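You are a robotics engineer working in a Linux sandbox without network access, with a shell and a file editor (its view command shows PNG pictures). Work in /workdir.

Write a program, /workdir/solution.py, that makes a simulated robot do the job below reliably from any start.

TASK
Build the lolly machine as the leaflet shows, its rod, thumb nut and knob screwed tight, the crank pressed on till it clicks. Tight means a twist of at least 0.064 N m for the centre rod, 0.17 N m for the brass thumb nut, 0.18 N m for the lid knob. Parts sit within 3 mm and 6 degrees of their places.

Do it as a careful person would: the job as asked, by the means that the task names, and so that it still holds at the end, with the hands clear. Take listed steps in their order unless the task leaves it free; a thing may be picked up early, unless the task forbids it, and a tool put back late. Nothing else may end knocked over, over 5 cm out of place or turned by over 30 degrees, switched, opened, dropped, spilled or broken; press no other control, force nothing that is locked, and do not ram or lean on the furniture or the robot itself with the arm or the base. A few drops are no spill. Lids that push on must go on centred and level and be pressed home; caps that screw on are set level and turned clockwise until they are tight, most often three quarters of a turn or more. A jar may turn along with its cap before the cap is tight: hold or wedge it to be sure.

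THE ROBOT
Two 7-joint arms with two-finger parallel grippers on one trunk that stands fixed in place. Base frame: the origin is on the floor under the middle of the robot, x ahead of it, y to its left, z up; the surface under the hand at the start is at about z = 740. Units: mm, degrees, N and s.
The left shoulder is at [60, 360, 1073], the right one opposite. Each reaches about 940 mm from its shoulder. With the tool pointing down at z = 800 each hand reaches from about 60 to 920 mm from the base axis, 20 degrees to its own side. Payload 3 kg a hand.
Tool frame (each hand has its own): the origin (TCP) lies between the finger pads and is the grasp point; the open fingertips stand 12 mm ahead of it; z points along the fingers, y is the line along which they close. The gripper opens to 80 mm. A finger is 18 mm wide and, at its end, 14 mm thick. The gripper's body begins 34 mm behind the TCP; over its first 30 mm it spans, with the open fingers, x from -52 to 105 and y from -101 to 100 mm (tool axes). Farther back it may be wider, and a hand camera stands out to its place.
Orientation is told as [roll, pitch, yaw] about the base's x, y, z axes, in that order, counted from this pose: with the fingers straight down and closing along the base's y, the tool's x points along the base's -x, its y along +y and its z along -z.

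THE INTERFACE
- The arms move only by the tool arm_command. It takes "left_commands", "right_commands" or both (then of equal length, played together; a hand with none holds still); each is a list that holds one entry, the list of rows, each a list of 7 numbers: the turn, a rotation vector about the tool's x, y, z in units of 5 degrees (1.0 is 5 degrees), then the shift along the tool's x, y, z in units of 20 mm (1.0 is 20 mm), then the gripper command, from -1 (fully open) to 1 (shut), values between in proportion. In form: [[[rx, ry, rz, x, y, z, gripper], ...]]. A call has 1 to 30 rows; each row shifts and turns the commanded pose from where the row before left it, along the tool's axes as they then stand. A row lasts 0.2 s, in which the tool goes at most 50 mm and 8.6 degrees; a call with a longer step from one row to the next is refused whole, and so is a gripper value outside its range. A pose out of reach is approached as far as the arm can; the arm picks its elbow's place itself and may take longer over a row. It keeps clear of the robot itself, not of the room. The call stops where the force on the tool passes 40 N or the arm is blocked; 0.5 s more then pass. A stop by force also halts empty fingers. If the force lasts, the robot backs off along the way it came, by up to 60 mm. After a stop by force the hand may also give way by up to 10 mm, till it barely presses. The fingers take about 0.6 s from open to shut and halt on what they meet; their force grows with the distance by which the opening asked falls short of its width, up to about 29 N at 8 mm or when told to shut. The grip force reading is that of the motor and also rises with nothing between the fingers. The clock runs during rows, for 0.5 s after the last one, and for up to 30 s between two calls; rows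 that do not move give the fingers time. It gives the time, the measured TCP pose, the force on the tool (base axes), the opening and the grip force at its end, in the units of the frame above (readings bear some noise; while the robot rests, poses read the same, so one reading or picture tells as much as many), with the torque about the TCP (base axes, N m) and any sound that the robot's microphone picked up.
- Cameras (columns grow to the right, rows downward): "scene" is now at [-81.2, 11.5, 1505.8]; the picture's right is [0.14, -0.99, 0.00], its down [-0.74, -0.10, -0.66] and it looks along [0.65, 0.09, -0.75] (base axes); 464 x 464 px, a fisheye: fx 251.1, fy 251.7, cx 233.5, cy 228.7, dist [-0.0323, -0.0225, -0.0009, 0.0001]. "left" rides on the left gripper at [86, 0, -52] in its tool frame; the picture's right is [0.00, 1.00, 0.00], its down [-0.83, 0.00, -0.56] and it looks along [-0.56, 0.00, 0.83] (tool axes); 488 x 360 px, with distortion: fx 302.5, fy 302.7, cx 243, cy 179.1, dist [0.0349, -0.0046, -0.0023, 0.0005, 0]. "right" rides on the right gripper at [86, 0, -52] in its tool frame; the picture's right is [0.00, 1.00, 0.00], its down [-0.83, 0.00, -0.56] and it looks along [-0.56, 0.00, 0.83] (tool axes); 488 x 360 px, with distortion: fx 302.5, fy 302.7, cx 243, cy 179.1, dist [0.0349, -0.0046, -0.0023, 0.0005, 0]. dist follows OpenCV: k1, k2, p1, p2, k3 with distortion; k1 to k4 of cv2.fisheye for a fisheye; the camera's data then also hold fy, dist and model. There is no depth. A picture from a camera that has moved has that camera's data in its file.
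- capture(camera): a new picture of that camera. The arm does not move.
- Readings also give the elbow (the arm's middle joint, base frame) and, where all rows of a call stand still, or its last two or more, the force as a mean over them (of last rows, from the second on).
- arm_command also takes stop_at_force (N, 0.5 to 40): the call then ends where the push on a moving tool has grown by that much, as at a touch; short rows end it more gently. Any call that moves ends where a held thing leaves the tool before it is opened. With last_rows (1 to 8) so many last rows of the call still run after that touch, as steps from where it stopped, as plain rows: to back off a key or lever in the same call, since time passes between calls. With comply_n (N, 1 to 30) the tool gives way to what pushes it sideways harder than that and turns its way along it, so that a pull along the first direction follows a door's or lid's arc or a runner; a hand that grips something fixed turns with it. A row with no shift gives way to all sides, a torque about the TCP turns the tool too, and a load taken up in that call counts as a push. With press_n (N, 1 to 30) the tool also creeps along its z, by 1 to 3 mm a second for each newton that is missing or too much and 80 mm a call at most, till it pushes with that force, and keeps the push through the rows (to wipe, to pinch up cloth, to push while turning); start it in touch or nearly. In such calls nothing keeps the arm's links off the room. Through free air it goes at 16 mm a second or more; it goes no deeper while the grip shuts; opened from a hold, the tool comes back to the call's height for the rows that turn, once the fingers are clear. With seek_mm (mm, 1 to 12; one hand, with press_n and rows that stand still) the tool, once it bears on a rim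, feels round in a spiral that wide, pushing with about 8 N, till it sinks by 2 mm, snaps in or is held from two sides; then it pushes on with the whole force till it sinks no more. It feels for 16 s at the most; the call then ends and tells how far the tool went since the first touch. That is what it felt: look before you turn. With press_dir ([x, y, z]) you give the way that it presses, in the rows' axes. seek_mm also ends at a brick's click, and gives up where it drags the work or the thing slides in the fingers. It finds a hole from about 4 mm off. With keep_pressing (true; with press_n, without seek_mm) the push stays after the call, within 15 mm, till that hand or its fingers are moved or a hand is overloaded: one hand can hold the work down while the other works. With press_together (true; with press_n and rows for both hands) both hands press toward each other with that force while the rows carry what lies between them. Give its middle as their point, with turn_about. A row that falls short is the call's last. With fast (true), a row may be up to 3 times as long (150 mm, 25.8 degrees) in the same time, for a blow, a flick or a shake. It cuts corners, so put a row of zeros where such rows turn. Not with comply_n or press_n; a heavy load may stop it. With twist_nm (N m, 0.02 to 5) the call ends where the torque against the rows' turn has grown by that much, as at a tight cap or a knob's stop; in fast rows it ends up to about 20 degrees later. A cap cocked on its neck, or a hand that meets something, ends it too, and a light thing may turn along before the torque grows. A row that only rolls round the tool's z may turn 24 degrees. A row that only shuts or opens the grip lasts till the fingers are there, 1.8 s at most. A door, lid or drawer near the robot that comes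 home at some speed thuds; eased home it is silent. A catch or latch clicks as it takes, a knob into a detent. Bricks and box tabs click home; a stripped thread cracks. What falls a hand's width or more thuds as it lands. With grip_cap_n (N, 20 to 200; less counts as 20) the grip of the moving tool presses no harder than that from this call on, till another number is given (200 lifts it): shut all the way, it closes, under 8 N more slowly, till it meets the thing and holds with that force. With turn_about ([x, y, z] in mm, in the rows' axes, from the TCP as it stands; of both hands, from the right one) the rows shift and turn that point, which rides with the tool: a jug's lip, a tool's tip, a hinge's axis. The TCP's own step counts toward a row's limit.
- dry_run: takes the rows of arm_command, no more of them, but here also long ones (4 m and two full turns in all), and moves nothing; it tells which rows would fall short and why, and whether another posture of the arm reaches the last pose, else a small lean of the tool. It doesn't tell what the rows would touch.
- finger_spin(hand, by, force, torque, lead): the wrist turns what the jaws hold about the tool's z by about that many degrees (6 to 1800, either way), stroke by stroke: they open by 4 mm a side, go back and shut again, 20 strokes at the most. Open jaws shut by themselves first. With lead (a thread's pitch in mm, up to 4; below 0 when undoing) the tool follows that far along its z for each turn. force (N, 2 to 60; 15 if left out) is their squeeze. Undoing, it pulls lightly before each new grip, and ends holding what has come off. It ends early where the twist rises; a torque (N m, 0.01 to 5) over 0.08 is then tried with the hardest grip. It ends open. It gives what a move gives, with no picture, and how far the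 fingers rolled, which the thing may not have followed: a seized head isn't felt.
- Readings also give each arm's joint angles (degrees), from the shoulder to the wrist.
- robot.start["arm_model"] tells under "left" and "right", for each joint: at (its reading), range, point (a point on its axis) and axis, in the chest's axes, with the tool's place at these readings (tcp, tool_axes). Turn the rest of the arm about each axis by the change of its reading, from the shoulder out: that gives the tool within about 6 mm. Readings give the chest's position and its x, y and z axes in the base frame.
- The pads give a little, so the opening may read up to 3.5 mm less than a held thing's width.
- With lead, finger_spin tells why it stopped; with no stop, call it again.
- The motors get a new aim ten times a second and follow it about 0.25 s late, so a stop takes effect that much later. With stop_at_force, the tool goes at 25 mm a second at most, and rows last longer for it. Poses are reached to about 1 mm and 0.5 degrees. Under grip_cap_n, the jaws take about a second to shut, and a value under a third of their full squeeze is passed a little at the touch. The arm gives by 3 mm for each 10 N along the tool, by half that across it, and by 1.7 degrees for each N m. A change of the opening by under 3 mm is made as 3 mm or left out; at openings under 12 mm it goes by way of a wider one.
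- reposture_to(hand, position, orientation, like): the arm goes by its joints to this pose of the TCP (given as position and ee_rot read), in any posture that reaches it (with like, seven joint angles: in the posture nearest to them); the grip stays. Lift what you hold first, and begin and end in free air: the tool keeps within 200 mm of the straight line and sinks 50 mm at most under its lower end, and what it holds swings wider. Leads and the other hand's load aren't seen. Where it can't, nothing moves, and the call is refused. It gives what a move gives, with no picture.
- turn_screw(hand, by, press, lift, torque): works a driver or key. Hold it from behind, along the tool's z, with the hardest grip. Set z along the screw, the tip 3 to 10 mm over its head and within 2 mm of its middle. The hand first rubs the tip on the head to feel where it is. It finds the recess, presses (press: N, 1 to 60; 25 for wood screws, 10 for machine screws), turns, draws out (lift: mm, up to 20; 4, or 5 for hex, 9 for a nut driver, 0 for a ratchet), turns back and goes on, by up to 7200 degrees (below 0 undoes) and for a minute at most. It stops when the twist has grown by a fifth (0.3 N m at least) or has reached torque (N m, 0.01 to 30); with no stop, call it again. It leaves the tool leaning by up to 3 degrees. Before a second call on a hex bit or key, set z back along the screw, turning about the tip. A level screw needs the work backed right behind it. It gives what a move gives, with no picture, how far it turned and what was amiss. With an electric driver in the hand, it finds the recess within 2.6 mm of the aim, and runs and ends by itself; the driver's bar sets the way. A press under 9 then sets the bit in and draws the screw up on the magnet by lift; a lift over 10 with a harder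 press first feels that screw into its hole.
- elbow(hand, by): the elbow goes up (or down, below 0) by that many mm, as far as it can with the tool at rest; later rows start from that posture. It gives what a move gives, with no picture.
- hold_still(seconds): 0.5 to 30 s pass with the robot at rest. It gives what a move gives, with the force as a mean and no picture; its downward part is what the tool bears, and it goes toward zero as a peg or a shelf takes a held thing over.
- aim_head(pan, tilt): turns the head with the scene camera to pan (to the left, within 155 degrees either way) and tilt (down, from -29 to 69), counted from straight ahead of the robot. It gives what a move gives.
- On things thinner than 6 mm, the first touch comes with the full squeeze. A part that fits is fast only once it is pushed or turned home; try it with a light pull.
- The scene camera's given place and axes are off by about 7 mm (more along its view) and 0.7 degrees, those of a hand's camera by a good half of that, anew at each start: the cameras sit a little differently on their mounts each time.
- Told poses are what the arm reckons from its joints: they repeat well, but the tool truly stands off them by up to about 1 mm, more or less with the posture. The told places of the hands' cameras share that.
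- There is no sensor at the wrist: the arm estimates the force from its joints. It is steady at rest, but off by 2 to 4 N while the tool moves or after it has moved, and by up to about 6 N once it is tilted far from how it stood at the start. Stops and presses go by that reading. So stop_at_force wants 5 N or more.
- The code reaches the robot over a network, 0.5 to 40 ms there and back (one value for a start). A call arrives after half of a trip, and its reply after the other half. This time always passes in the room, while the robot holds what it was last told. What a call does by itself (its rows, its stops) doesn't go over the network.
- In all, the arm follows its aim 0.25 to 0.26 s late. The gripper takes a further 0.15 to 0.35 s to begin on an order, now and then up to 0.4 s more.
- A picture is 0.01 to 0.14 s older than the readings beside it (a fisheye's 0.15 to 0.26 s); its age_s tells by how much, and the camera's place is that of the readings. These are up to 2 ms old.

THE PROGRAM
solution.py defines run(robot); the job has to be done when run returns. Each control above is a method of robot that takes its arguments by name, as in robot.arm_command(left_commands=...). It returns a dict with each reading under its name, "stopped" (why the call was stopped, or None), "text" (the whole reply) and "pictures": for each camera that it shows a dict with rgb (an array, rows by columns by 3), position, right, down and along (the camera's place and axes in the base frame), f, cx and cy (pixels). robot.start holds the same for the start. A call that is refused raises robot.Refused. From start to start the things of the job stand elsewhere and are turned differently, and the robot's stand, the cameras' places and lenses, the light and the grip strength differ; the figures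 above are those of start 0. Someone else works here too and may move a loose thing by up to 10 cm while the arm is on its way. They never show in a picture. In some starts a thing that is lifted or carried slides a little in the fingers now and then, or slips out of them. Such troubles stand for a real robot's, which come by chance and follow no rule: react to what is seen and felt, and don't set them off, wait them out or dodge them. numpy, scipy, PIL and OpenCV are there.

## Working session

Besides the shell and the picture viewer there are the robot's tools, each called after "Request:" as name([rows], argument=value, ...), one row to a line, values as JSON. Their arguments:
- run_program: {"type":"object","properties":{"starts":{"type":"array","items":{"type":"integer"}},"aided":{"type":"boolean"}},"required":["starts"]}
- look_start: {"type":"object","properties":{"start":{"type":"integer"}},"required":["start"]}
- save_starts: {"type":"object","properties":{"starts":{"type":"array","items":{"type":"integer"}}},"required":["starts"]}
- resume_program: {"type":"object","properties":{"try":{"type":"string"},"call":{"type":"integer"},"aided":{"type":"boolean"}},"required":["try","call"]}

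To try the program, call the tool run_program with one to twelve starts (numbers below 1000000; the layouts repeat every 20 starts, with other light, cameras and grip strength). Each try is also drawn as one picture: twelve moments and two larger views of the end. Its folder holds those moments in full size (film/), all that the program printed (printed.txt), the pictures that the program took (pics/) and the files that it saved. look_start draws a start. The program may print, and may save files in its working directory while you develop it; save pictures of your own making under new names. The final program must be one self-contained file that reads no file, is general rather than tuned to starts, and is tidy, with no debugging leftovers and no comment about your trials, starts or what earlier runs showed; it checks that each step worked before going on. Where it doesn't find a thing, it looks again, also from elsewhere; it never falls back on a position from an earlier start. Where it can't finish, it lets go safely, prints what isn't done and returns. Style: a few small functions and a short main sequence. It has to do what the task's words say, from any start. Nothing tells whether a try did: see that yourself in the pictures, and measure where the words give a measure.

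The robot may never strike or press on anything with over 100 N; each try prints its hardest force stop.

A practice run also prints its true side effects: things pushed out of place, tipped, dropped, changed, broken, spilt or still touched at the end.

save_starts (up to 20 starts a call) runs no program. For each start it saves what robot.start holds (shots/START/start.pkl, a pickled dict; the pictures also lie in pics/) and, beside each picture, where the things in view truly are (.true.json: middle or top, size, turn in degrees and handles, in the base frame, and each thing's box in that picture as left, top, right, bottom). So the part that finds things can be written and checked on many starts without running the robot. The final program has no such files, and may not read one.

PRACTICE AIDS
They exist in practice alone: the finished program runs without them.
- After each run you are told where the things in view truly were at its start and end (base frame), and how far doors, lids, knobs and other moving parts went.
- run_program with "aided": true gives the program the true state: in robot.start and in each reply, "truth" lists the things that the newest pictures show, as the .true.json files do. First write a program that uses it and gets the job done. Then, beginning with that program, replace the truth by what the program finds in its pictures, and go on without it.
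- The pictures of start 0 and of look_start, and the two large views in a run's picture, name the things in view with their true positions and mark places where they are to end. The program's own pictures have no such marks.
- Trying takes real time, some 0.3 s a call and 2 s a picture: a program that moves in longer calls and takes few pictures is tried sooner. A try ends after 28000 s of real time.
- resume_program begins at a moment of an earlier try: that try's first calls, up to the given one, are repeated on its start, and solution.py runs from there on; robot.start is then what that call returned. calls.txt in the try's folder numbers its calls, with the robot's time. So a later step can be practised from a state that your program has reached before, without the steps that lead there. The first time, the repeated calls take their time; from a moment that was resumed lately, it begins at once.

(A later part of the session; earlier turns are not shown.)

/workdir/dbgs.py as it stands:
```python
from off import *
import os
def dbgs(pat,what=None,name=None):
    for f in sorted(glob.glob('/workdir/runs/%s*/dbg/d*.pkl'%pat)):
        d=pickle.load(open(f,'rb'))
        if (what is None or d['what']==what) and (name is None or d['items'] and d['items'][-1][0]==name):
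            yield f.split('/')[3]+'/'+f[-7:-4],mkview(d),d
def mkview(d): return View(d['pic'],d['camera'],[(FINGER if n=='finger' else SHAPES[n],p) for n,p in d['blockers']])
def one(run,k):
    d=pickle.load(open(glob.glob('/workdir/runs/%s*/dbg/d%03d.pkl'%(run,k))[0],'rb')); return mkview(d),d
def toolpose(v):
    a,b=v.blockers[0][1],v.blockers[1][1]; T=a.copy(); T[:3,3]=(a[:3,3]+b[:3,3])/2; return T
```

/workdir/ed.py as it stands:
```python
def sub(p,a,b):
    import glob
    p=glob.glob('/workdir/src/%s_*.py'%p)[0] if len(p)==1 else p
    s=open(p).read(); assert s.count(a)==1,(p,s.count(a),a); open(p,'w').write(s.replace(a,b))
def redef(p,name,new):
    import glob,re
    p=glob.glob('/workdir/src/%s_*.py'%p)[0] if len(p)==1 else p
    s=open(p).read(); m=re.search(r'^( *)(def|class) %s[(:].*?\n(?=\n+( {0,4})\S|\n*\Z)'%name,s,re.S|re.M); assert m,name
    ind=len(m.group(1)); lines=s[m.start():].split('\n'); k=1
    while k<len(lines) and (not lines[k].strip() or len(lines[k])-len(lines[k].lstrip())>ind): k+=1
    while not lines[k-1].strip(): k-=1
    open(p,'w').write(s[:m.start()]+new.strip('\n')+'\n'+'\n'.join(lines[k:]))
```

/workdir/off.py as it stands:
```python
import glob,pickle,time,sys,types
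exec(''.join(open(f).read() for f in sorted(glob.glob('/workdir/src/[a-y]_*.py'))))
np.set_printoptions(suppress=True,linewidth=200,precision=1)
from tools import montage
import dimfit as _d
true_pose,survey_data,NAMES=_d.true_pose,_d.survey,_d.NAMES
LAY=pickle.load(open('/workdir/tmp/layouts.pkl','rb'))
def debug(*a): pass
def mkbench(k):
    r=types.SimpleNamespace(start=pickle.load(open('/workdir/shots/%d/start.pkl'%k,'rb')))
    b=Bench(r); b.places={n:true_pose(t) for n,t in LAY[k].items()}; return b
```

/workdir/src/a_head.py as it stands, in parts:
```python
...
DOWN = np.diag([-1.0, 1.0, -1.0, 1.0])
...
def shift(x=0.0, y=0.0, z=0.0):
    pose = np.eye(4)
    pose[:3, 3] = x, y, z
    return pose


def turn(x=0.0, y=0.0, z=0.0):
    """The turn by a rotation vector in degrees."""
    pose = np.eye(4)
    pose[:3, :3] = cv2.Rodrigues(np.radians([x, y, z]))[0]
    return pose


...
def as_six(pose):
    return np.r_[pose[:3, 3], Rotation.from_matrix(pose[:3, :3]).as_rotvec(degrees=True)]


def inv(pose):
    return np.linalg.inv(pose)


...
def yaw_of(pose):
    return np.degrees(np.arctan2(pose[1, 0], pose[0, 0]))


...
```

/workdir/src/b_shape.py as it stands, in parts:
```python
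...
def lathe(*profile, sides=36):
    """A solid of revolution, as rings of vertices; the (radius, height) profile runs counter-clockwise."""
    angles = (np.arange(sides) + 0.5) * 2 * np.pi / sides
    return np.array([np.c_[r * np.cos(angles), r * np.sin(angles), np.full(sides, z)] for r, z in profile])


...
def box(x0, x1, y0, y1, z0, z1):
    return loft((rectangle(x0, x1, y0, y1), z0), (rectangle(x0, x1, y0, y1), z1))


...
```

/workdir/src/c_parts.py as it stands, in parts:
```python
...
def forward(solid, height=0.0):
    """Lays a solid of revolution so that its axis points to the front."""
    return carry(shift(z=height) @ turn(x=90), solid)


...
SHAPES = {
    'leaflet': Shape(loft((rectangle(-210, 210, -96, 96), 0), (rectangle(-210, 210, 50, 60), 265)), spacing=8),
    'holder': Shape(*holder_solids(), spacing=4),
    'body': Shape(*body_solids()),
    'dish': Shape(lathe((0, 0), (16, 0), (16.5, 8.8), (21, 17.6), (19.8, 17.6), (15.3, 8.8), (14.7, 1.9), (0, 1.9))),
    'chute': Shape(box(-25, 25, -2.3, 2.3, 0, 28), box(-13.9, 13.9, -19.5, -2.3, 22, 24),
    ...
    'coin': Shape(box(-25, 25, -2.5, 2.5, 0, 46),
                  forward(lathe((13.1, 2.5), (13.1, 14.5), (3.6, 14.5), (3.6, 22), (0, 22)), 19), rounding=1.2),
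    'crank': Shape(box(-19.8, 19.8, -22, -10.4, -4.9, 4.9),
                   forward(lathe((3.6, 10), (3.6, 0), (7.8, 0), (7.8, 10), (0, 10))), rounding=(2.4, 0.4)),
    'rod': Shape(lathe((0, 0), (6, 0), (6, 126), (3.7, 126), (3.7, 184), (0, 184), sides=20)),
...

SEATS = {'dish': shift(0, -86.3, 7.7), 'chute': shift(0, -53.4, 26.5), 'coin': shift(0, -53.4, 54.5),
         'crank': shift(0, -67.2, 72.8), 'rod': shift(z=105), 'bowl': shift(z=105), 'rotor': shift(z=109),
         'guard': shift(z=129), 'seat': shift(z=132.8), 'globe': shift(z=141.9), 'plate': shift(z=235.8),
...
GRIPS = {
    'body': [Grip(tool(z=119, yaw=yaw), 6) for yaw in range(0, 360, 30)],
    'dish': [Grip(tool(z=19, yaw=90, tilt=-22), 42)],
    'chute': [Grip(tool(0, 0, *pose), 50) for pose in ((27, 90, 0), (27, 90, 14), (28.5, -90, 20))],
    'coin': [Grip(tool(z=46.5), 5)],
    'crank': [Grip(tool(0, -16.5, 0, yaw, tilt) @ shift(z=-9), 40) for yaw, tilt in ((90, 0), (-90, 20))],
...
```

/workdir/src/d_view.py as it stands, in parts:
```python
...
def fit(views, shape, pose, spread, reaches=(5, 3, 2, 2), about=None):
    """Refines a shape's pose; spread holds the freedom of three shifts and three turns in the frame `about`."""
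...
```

View /workdir/tmp/m.png

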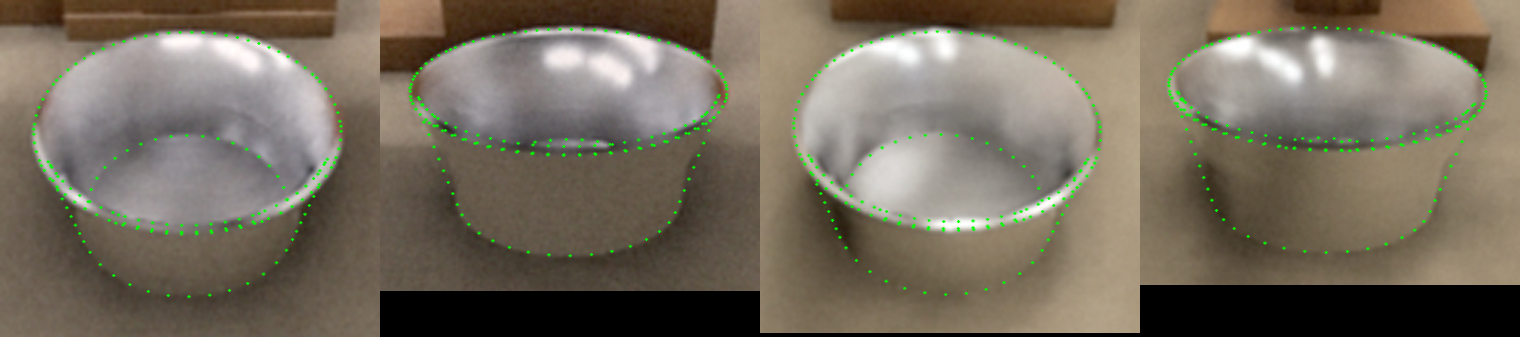

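```bash
cd /workdir && python3 - <<'E'
from ed import *
sub('c',"""forward(lathe((13.1, 2.5), (13.1, 14.5), (3.6, 14.5), (3.6, 22), (0, 22)), 19), rounding=1.2),""","""forward(lathe((14, 2.5), (14, 13.5), (4, 13.5), (4, 20.9), (0, 20.9)), 18), rounding=0.5),""")
sub('c',"""box(-19.8, 19.8, -22, -10.4, -4.9, 4.9),
                   forward(lathe((3.6, 10), (3.6, 0), (7.8, 0), (7.8, 10), (0, 10))), rounding=(2.4, 0.4)),""","""box(-19.4, 19.4, -22, -10.4, -4.5, 4.5),
                   forward(lathe((4, 10.4), (4, 0), (8.1, 0), (8.1, 10.4), (0, 10.4))), rounding=1.6),""")
sub('c',"(16.5, 8.8), (21, 17.6), (19.8, 17.6), (15.3, 8.8)","(17, 10), (21, 17.4), (20, 17.4), (16, 10)")
sub('c',"""'chute': shift(0, -53.4, 26.5), 'coin': shift(0, -53.4, 54.5),
         'crank': shift(0, -67.2, 72.8)""","""'chute': shift(0, -53.3, 26.2), 'coin': shift(0, -53.3, 54.1),
         'crank': shift(0, -66.8, 71.7)""")
E
cat > tmp/s4.py <<'E'
from dbgs import *
rows=collections.defaultdict(list); seen=collections.Counter()
for f,v,d in dbgs(os.environ.get('R','03[34]'),'load'):
    n,p=d['items'][0]; T=toolpose(v); t=d['truth'].get(n); seen[f[:-4],n]+=1
    if n=='body' or seen[f[:-4],n]>2 or len(rows[n])>7: continue
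    g=min(GRIPS[n],key=lambda g:np.linalg.norm(as_six(inv(T)@p@g.pose))); P=T@inv(g.pose)
    v.blockers=v.blockers[:2]
    A=shift(*T[:3,3])@turn(z=yaw_of(T@DOWN))
    out=[]
    for sp in ((.03,.5,.03,.2,.03,.2),(0.03,.5,2,.2,.3,.2),(3,.5,3,.2,3,.2)):
        q,e=fit([v],SHAPES[n],P,sp,(8,5,3,2,2),A); s=as_six(inv(A)@q@inv(P)@A); out.append('%5.1f %5.1f %5.1f p%5.1f e%.2f'%(*s[[0,1,2,4]],e))
    rows[n].append(f[1:3]+f[9:]+' | '.join(out))
for n in rows:
    print(n); print('\n'.join('  '+r for r in rows[n]))
E
OMP_NUM_THREADS=1 python3 - < tmp/s4.py
```

```text
dish
  33101/010  0.0   0.0   0.0 p  0.0 e0.54 |  -0.0   0.1   0.1 p  0.1 e0.61 |  -1.4  -0.0   0.3 p  0.4 e0.75
  33101/012  0.0   0.1   0.0 p  0.0 e0.56 |  -0.0   0.1   0.1 p  0.1 e0.59 |  -1.4  -0.0   0.3 p  0.4 e0.75
  34100/014  0.0  -0.0   0.0 p -0.0 e0.25 |  -0.0  -0.0   0.5 p -0.1 e0.62 |  -1.5   0.1   0.7 p -0.0 e0.71
  34100/016  0.0  -0.0   0.0 p -0.0 e0.24 |  -0.0   0.0   0.5 p -0.1 e0.62 |  -1.5   0.2   0.6 p  0.0 e0.69
  34101/014 -0.0  -0.0  -0.0 p  0.0 e0.48 |  -0.0  -0.0  -0.2 p  0.1 e0.71 |  -0.7  -0.0  -0.1 p  0.2 e0.68
  34101/016 -0.0   0.0  -0.0 p  0.0 e0.44 |  -0.0   0.1  -0.3 p  0.1 e0.67 |  -0.6   0.1  -0.1 p  0.2 e0.68
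  34103/007  0.0  -0.1   0.0 p -0.0 e0.50 |  -0.0  -0.1   0.2 p  0.1 e0.60 |  -0.9   0.0   0.4 p  0.4 e0.67
  34103/009  0.0  -0.0   0.0 p -0.0 e0.46 |  -0.0  -0.1   0.2 p  0.1 e0.58 |  -0.9   0.0   0.4 p  0.4 e0.63
chute
  33101/018  0.0  -0.0   0.0 p  0.0 e0.56 |   0.0   0.0   0.4 p -0.1 e0.59 |   0.1   0.0   0.2 p -1.0 e0.65
  33101/020  0.0  -0.0   0.0 p  0.0 e0.54 |   0.0   0.1   0.3 p -0.1 e0.58 |   0.2   0.0   0.2 p -1.1 e0.65
  34101/026  0.0   0.0   0.0 p -0.0 e0.52 |   0.0  -0.0   0.0 p -0.2 e0.52 |  -0.8  -0.0   0.4 p -1.8 e0.64
  34101/028  0.0   0.0   0.0 p -0.0 e0.53 |   0.0   0.0   0.0 p -0.2 e0.52 |   0.9  -0.0  -0.5 p  0.5 e0.60
  34104/048 -0.0  -0.3  -0.0 p  0.0 e0.60 |   0.0  -0.3  -0.1 p  0.1 e0.69 |   1.5   0.1  -1.9 p  1.2 e0.78
  34104/050 -0.0  -0.3  -0.0 p  0.0 e0.59 |   0.0  -0.3  -0.0 p  0.1 e0.65 |   1.7   0.1  -2.1 p  1.2 e0.71
  34105/020 -0.0  -0.1  -0.0 p -0.0 e0.33 |   0.0  -0.1   0.1 p -0.4 e0.45 |   1.5   0.1  -2.1 p -0.6 e0.71
  34105/022 -0.0   0.8  -0.0 p -0.0 e0.52 |   0.0   0.8   0.5 p -0.3 e0.47 |   1.7   0.0  -2.4 p -0.4 e0.62
coin
  33101/026 -0.0   0.1  -0.0 p  0.0 e0.66 |   0.0   0.0  -0.2 p -0.1 e0.68 |   0.4   0.1   0.1 p  1.3 e0.66
  33101/028 -0.0   0.0  -0.0 p  0.0 e0.57 |   0.0   0.0  -0.2 p -0.0 e0.55 |   0.3  -0.0  -0.5 p -0.2 e0.57
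  34104/056  0.0   0.0   0.0 p -0.0 e0.61 |   0.0  -0.0   0.1 p -0.0 e0.60 |   1.6  -0.0  -0.9 p  1.0 e0.72
  34104/058  0.0  -0.1   0.0 p -0.0 e0.56 |   0.0  -0.1  -0.0 p -0.0 e0.54 |   1.7  -0.0  -0.9 p  1.0 e0.65
  34105/028  0.0   0.0   0.0 p -0.0 e0.54 |   0.0   0.1   0.7 p -0.1 e0.64 |   0.2   0.0   0.5 p -0.4 e0.66
  34105/030  0.0   0.0   0.0 p -0.0 e0.50 |   0.0   0.1   0.7 p -0.1 e0.64 |   0.4   0.0   0.3 p -0.3 e0.66
  34106/029  0.0   0.0   0.0 p -0.0 e0.40 |   0.0   0.0   0.3 p -0.0 e0.47 |   0.6   0.0   0.2 p  1.0 e0.48
  34106/031  0.0   0.0   0.0 p -0.0 e0.44 |   0.0  -0.0   0.2 p -0.0 e0.46 |   1.6  -0.1  -0.6 p  1.4 e0.56
crank
  33101/034 -0.0   0.2  -0.0 p  0.0 e0.45 |  -0.0   0.0  -0.3 p -0.0 e0.54 |   1.7   0.1  -0.5 p  7.1 e0.69
  33101/036 -0.0  -0.2  -0.0 p  0.0 e0.52 |   0.0   0.0  -0.3 p  0.0 e0.54 |   1.2   0.1  -0.1 p  7.8 e0.64
  34105/036  0.0  -0.3   0.0 p -0.0 e0.30 |   0.0  -0.1   0.8 p  0.1 e0.50 |   1.3  -0.0  -0.0 p  0.6 e0.62
  34105/038  0.0  -0.1   0.0 p -0.0 e0.37 |   0.0  -0.1   0.8 p  0.1 e0.50 |   1.1  -0.0  -0.1 p  0.5 e0.56
  34106/037  0.0   0.1   0.0 p  0.0 e0.06 |   0.0   0.2   0.8 p -0.0 e0.12 |   3.2   0.3  -2.5 p  4.6 e0.14
  34106/043  0.0   0.6   0.0 p -0.0 e0.29 |  -0.0   0.1   1.1 p -0.1 e0.53 |   2.9   0.2  -1.7 p -5.2 e0.47
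  34108/036  0.0  -0.3   0.0 p -0.0 e0.17 |  -0.0  -0.1   0.4 p -0.0 e0.45 |   1.8  -0.0  -0.4 p  0.2 e0.51
  34108/038  0.0  -0.1   0.0 p -0.0 e0.22 |   0.0  -0.0   0.6 p  0.1 e0.42 |   1.6   0.0  -0.6 p  0.7 e0.43
rod
  33101/042  0.0  -0.1   0.0 p -0.0 e0.62 |  -0.0  -0.1   0.6 p  0.1 e0.66 |   0.9  -0.1   0.2 p  0.9 e0.70
  33101/044  0.0  -0.1   0.0 p -0.0 e0.65 |   0.0  -0.1   0.5 p  0.0 e0.68 |   0.7  -0.1   0.3 p  0.8 e0.71
  34106/051 -0.0  -0.2  -0.0 p  0.0 e0.68 |   0.0  -0.2  -0.2 p  0.0 e0.67 |   1.3  -0.2  -1.0 p  0.9 e0.70
  34106/053 -0.0  -0.1  -0.0 p -0.0 e0.68 |   0.0  -0.1  -0.3 p -0.1 e0.68 |   1.4  -0.1  -1.2 p  0.9 e0.69
bowl
  33101/056  0.0  -0.8  -0.0 p -0.0 e0.29 |   0.0  -1.2   0.9 p -0.4 e0.32 |   1.3  -1.6   1.2 p  1.0 e0.51
  33101/058  0.0  -0.7  -0.0 p -0.0 e0.27 |   0.0  -1.2   1.0 p -0.4 e0.30 |   1.3  -1.6   1.2 p  0.7 e0.53
  34106/063  0.0  -0.5  -0.0 p -0.0 e0.15 |   0.0  -0.5  -0.3 p -0.1 e0.15 |   1.9  -1.4   1.2 p -0.3 e0.47
  34106/065  0.0  -0.5  -0.0 p -0.0 e0.15 |   0.0  -0.4  -0.3 p -0.0 e0.15 |   2.0  -1.4   1.3 p  0.6 e0.45
rotor
  33101/064 -0.0   0.3  -0.0 p  0.0 e0.19 |  -0.0   0.1  -2.8 p  0.1 e0.34 |  -1.3   0.1   0.6 p -1.2 e0.76
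  33101/066 -0.0   0.2  -0.0 p  0.0 e0.20 |  -0.0   0.1  -3.0 p  0.1 e0.33 |  -1.2   0.1   0.5 p -1.0 e0.76
  34106/071 -0.0   0.1   0.0 p  0.0 e0.58 |  -0.0   0.0   0.7 p -0.0 e0.65 |  -0.5  -0.0   1.7 p -1.8 e0.76
  34106/073 -0.0   0.0   0.0 p  0.0 e0.62 |  -0.0  -0.0   0.8 p -0.0 e0.69 |  -0.4  -0.0   1.7 p -1.7 e0.79
guard
  33101/076  0.0  -0.1   0.0 p -0.0 e0.35 |   0.0   0.0   2.1 p -0.3 e0.37 |   0.4  -0.2   1.9 p -0.5 e0.60
  33101/078  0.0  -0.0  -0.0 p -0.0 e0.37 |   0.0  -0.1   2.4 p -0.3 e0.45 |   0.4  -0.2   1.9 p -0.1 e0.59
  34106/079 -0.0   0.1  -0.0 p  0.0 e0.48 |  -0.0   0.1  -0.2 p  0.1 e0.48 |  -0.9  -0.1   2.3 p -2.0 e0.63
  34106/081 -0.0   0.1  -0.0 p  0.0 e0.54 |  -0.0   0.1  -0.1 p  0.2 e0.53 |  -0.9  -0.1   2.3 p -2.0 e0.61
seat
  33101/088 -0.0  -1.3   0.0 p  0.0 e0.39 |   0.0  -0.3   2.8 p -0.1 e0.50 |  -0.1  -0.3   2.8 p -0.9 e0.53
  33101/090 -0.0  -1.3   0.0 p  0.0 e0.37 |   0.0  -0.5   2.6 p -0.2 e0.54 |  -0.1  -0.4   2.9 p -1.0 e0.53
  34106/089 -0.0  -0.3  -0.0 p  0.0 e0.11 |  -0.0  -0.4   0.7 p  0.1 e0.10 |  -2.0   0.0  -0.3 p -0.0 e0.50
  34106/091 -0.0  -0.2  -0.0 p  0.0 e0.10 |  -0.0  -0.0  -0.3 p  0.0 e0.10 |  -1.9   0.1  -0.4 p  0.1 e0.47
globe
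  33101/096 -0.0  -0.0   0.0 p  0.0 e0.48 |  -0.0  -0.0   0.1 p  0.3 e0.52 |  -0.3  -0.0   0.2 p  0.0 e0.54
  33101/098 -0.0  -0.1   0.0 p  0.0 e0.44 |  -0.0  -0.1   0.0 p  0.3 e0.45 |  -0.3  -0.0   0.2 p  0.0 e0.52
  34106/097 -0.0  -0.5  -0.0 p -0.0 e0.25 |   0.0  -0.4  -0.2 p -0.3 e0.32 |   1.9   0.1  -0.2 p  0.0 e0.51
  34106/099 -0.0  -0.5  -0.0 p -0.0 e0.25 |   0.0  -0.4  -0.2 p -0.4 e0.35 |   2.0   0.1  -0.4 p  0.3 e0.49
plate
  34106/109  0.0  -0.1   0.0 p  0.0 e0.20 |   0.0  -0.2  -1.1 p -0.1 e0.53 |  -1.1  -0.1  -0.4 p -0.0 e0.57
  34106/111  0.0  -0.1   0.0 p  0.0 e0.21 |   0.0  -0.1  -1.1 p -0.1 e0.54 |  -1.1  -0.1  -0.4 p -0.0 e0.56
nut
  34106/117  0.0  -0.1   0.0 p  0.0 e0.24 |  -0.0  -0.2   0.4 p -0.1 e0.81 |   0.3  -0.2   0.3 p -0.7 e0.83
  34106/119  0.0  -0.1   0.0 p  0.0 e0.24 |  -0.0  -0.2   0.4 p -0.1 e0.83 |   0.2  -0.2   0.3 p -0.6 e0.80
```

```bash
cd /workdir && for r in 033_start101 034_start106 034_start105; do echo $r; grep -A32 -m1 " brace " runs/$r/log.txt | grep -E "push|brace|heard|>" | cut -c1-130 | head -22; done; ./lr 034_start106 612 700 210 | grep -v refit | head -40
```

```text
033_start101
[238 304s] brace   33.55 [  3.04  54.96  82.52 -38.04   0.   -81.57]
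[248 318s] push   [-0.06 -9.06  0.36] [-1.1  -1.81  0.3 ]
[249 319s] push   [ 0.76 -7.65  0.03] [-0.57 -5.7   0.1 ]
[250 320s] push   [ 0.81 -7.23  0.1 ] [-2.16 -8.04 -0.2 ]
[251 321s] push   [ 0.44 -3.09 -0.57] [-0.43 -2.47 -0.6 ]
[252 321s] push   [ 0.6  -0.79 -0.07] [-0.48 -3.1  -2.  ]
[253 322s] push   [ 0.42 -0.15  0.14] [-0.46 -7.42 -0.3 ]
[254 323s] push   [0.76 0.53 0.11] [ 0.77 -8.66  0.2 ]
[255 324s] push   [ 0.99  1.7  -0.02] [ -1.07 -11.27  -0.3 ]
[256 324s] push   [ 0.85  2.78 -0.14] [  0.62 -13.13   0.4 ]
[257 325s] push   [ 1.33  4.33 -0.14] [ -1.21 -14.5    0.6 ]
[258 326s]    > arm_command heard: snap
[258 326s] push   [ 1.26  6.17 -0.14] [ -2.44 -17.06   2.5 ]
034_start106
[279 364s] brace   44.13 [  1.73  56.24  79.72 -47.11 -10.21 -76.87]
[286 376s] push   [-0.24 -8.74 -0.01] [-0.76 -0.49  0.2 ]
[287 377s] push   [-0.21 -7.3  -0.21] [-0.96 -0.73  0.9 ]
[288 378s] push   [-0.12 -5.22 -0.61] [-0.57 -2.62 -0.9 ]
[289 378s] push   [ 0.46 -4.43 -1.28] [ 0.07 -3.64 -0.6 ]
[290 379s] push   [ 0.13 -0.78 -0.11] [-0.73 -0.71 -1.5 ]
[291 380s] push   [-0.04  0.77 -0.31] [-1.43 -0.92 -0.4 ]
[292 381s] push   [-0.    1.22 -0.91] [-1.38 -4.33 -1.7 ]
[293 381s] push   [ 0.1   1.98 -0.75] [-1.5  -7.85 -0.1 ]
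[294 382s] push   [ 0.05  3.58 -0.78] [ -2.05 -10.7    1.2 ]
[295 383s] push   [ 0.16  5.06 -1.41] [ -2.23 -14.5    1.9 ]
[296 384s] push   [-0.15  6.27 -1.55] [ -2.26 -16.3    2.7 ]
[297 384s] push   [-0.38  7.69 -1.65] [ -2.98 -17.59   3.3 ]
[298 385s]    > arm_command heard: snap
[298 385s] push   [-0.11  9.5  -1.48] [ -2.   -18.74   5.  ]
034_start105
[243 304s] brace   44.68 [ -0.8   56.78  76.67 -68.94   0.    57.85]
[253 317s] push   [-0.11 -9.33 -0.43] [-0.22  0.06 -1.3 ]
[254 318s] push   [-0.08 -6.92 -0.23] [ 0.27  0.3  -0.4 ]
[255 318s] push   [-0.39 -5.73 -0.73] [-0.98 -0.19 -0.3 ]
[256 319s] push   [ 0.15 -3.65 -0.33] [-1.04 -0.4  -0.7 ]
[257 320s] push   [ 0.11 -1.18 -0.13] [-0.23 -1.14 -0.6 ]
[258 320s] push   [ 0.23 -0.79 -0.31] [-0.02 -5.52  1.2 ]
[259 321s] push   [ 0.15 -0.77 -0.38] [-0.24 -9.78  2.8 ]
[260 322s] push   [ 0.37  1.34 -0.42] [  0.   -12.03   3.7 ]
[261 323s] push   [ 0.49  2.53 -0.46] [  0.1  -14.15   2.2 ]
[262 323s] push   [ 0.84  3.3  -0.6 ] [ -0.34 -15.24   2.2 ]
[263 324s] push   [ 1.3   5.59 -0.5 ] [ -0.78 -16.46   1.8 ]
[264 325s] push   [ 1.5   7.26 -0.47] [  0.51 -18.31   1.  ]
[265 326s] push   [ 1.48  7.8  -0.51] [  0.21 -20.87   3.8 ]
[266 326s] push   [ 1.55  9.   -0.51] [  0.69 -22.12   5.6 ]
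[267 327s] push   [ 1.99 10.26 -0.48] [ -0.44 -25.01   6.1 ]
[268 328s] push   [ 1.96 11.67 -0.48] [  0.13 -26.75   6.3 ]
[616 921s] gripped nut  21.7 23 [-1.5  0.7  0.7]
[622 932s] load nut d117 [-0.67 -0.2  -0.   -0.11 -0.84 -0.  ] 0.81 21.7
[622 932s] machine  d118 [-0.46 -0.14  0.27] 0.37 632 [0.51 0.   0.   0.   0.   0.38 0.   0.   0.   0.   0.22 0.4 ]
[627 935s] load nut d119 [ 0.01 -0.03 -0.   -0.13  0.01 -0.  ] 0.79 21.7
[627 935s] machine  d120 [-0.24 -1.26  0.44] 0.36 645 [0.44 0.   0.   0.   0.   0.4  0.   0.   0.   0.   0.2  0.43]
[632 941s]    > arm_command stopped in row 5 (right hand): TOUCH
[632 941s] lowered nut  [ 0.26  0.39 34.  ] [-1.  0.  2.]
[635 943s] load nut d121 [ 0.01  0.01 -0.   -0.12  0.13 -0.  ] 0.77 21.7
[635 943s] machine  d122 [0.38 0.07 0.38] 0.35 626 [0.41 0.   0.   0.   0.   0.29 0.   0.   0.   0.   0.2  0.43]
[640 947s]    > arm_command stopped in row 3 (right hand): TOUCH
[640 947s] lowered nut  [-0.46 -0.52 33.79] [-1.2 -0.5 -0.4]
[641 963s]    > arm_command the right tool went since the first touch: [-2.2, 9.0, 0.0]
[642 964s]    > arm_command stopped in row 3 (right hand): TOUCH
[642 964s] lowered nut  [-6.8  -7.21  6.29] [-1.8 -0.1  3.3]
[643 1006s]    > finger_spin fingers rolled: 720.0 | strokes: 5
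[643 1006s] spun nut  [ -6.44  -5.57   4.5    1.39  -0.86 108.17] 43.1
[645 1007s] machine  d123 [-0.7  -0.21 -3.86] 0.16 816 [0.17 0.   0.32 0.22 0.13 0.14 0.   0.   0.   0.   0.1  0.14]
[650 1063s]    > finger_spin fingers rolled: 720.0 | strokes: 5
[650 1063s] spun nut  [ -5.8   -5.89   0.8   -0.36   0.52 112.14] 44.9
[652 1064s] machine  d124 [ 0.51 -0.81 -0.04] 0.19 887 [0.27 0.12 0.14 0.11 0.21 0.15 0.   0.   0.   0.   0.14 0.16]
[657 1140s]    > finger_spin fingers rolled: 692.0 | strokes: 7 | stopped: the twist at the wrist rose to the torque asked for
[657 1140s] spun nut  [  -6.02   -4.42   -3.      1.11   -1.05 -176.52] -22.4
[659 1140s] machine  d125 [-0.17 -0.09  1.35] 0.18 894 [0.24 0.24 0.18 0.15 0.15 0.1  0.   0.   0.   0.   0.09 0.19]
[663 1160s]    > finger_spin fingers rolled: 28.0 | strokes: 1 | stopped: the grip shut on nothing
[663 1160s] spun nut  [ -0.28  -2.39  -4.9   -0.76  -0.1  172.03] -12.7
[665 1160s] machine  d126 [-0.47  0.37  0.51] 0.1 916 [0.06 0.04 0.31 0.2  0.12 0.11 0.   0.   0.   0.   0.06 0.09]
[670 1166s]    > finger_spin fingers rolled: 0.0 | strokes: 0 | stopped: the jaws are shut, and hold nothing
[670 1166s] spun nut  [  1.37  -0.5   -5.2   -0.42   0.48 171.42] -13.2
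[672 1166s] machine  d127 [-0.51  0.91  0.04] 0.11 913 [0.06 0.09 0.33 0.21 0.13 0.   0.   0.   0.   0.   0.06 0.11]
[677 1171s]    > finger_spin fingers rolled: 0.0 | strokes: 0 | stopped: the jaws are shut, and hold nothing
[677 1171s] spun nut  [  1.13  -0.19  -4.1    0.08  -0.91 171.38] -12.7
[679 1172s] machine  d128 [ 0.12  0.66 -1.81] 0.12 908 [0.06 0.07 0.2  0.3  0.19 0.   0.   0.   0.   0.   0.07 0.13]
[684 1177s]    > finger_spin fingers rolled: 0.0 | strokes: 0 | stopped: the jaws are shut, and hold nothing
[684 1177s] spun nut  [  1.41  -0.34  -4.    -0.27   0.62 173.19] -13.3
[686 1178s] machine  d129 [-0.42  0.99 -0.83] 0.11 892 [0.04 0.11 0.27 0.18 0.18 0.   0.   0.   0.   0.   0.05 0.12]
[689 1182s]    > finger_spin fingers rolled: 0.0 | strokes: 0 | stopped: the jaws are shut, and hold nothing
[689 1182s] spun nut  [  1.8   -0.16  -3.6    0.46   0.13 174.02] -13.3
[691 1182s] machine  d130 [-0.6   1.22 -0.52] 0.12 907 [0.08 0.14 0.11 0.23 0.24 0.   0.   0.   0.   0.   0.06 0.1 ]
[696 1188s]    > finger_spin fingers rolled: 0.0 | strokes: 0 | stopped: the jaws are shut, and hold nothing
[696 1188s] spun nut  [  2.16  -0.32  -3.     0.12  -0.77 174.54] -13.0
```

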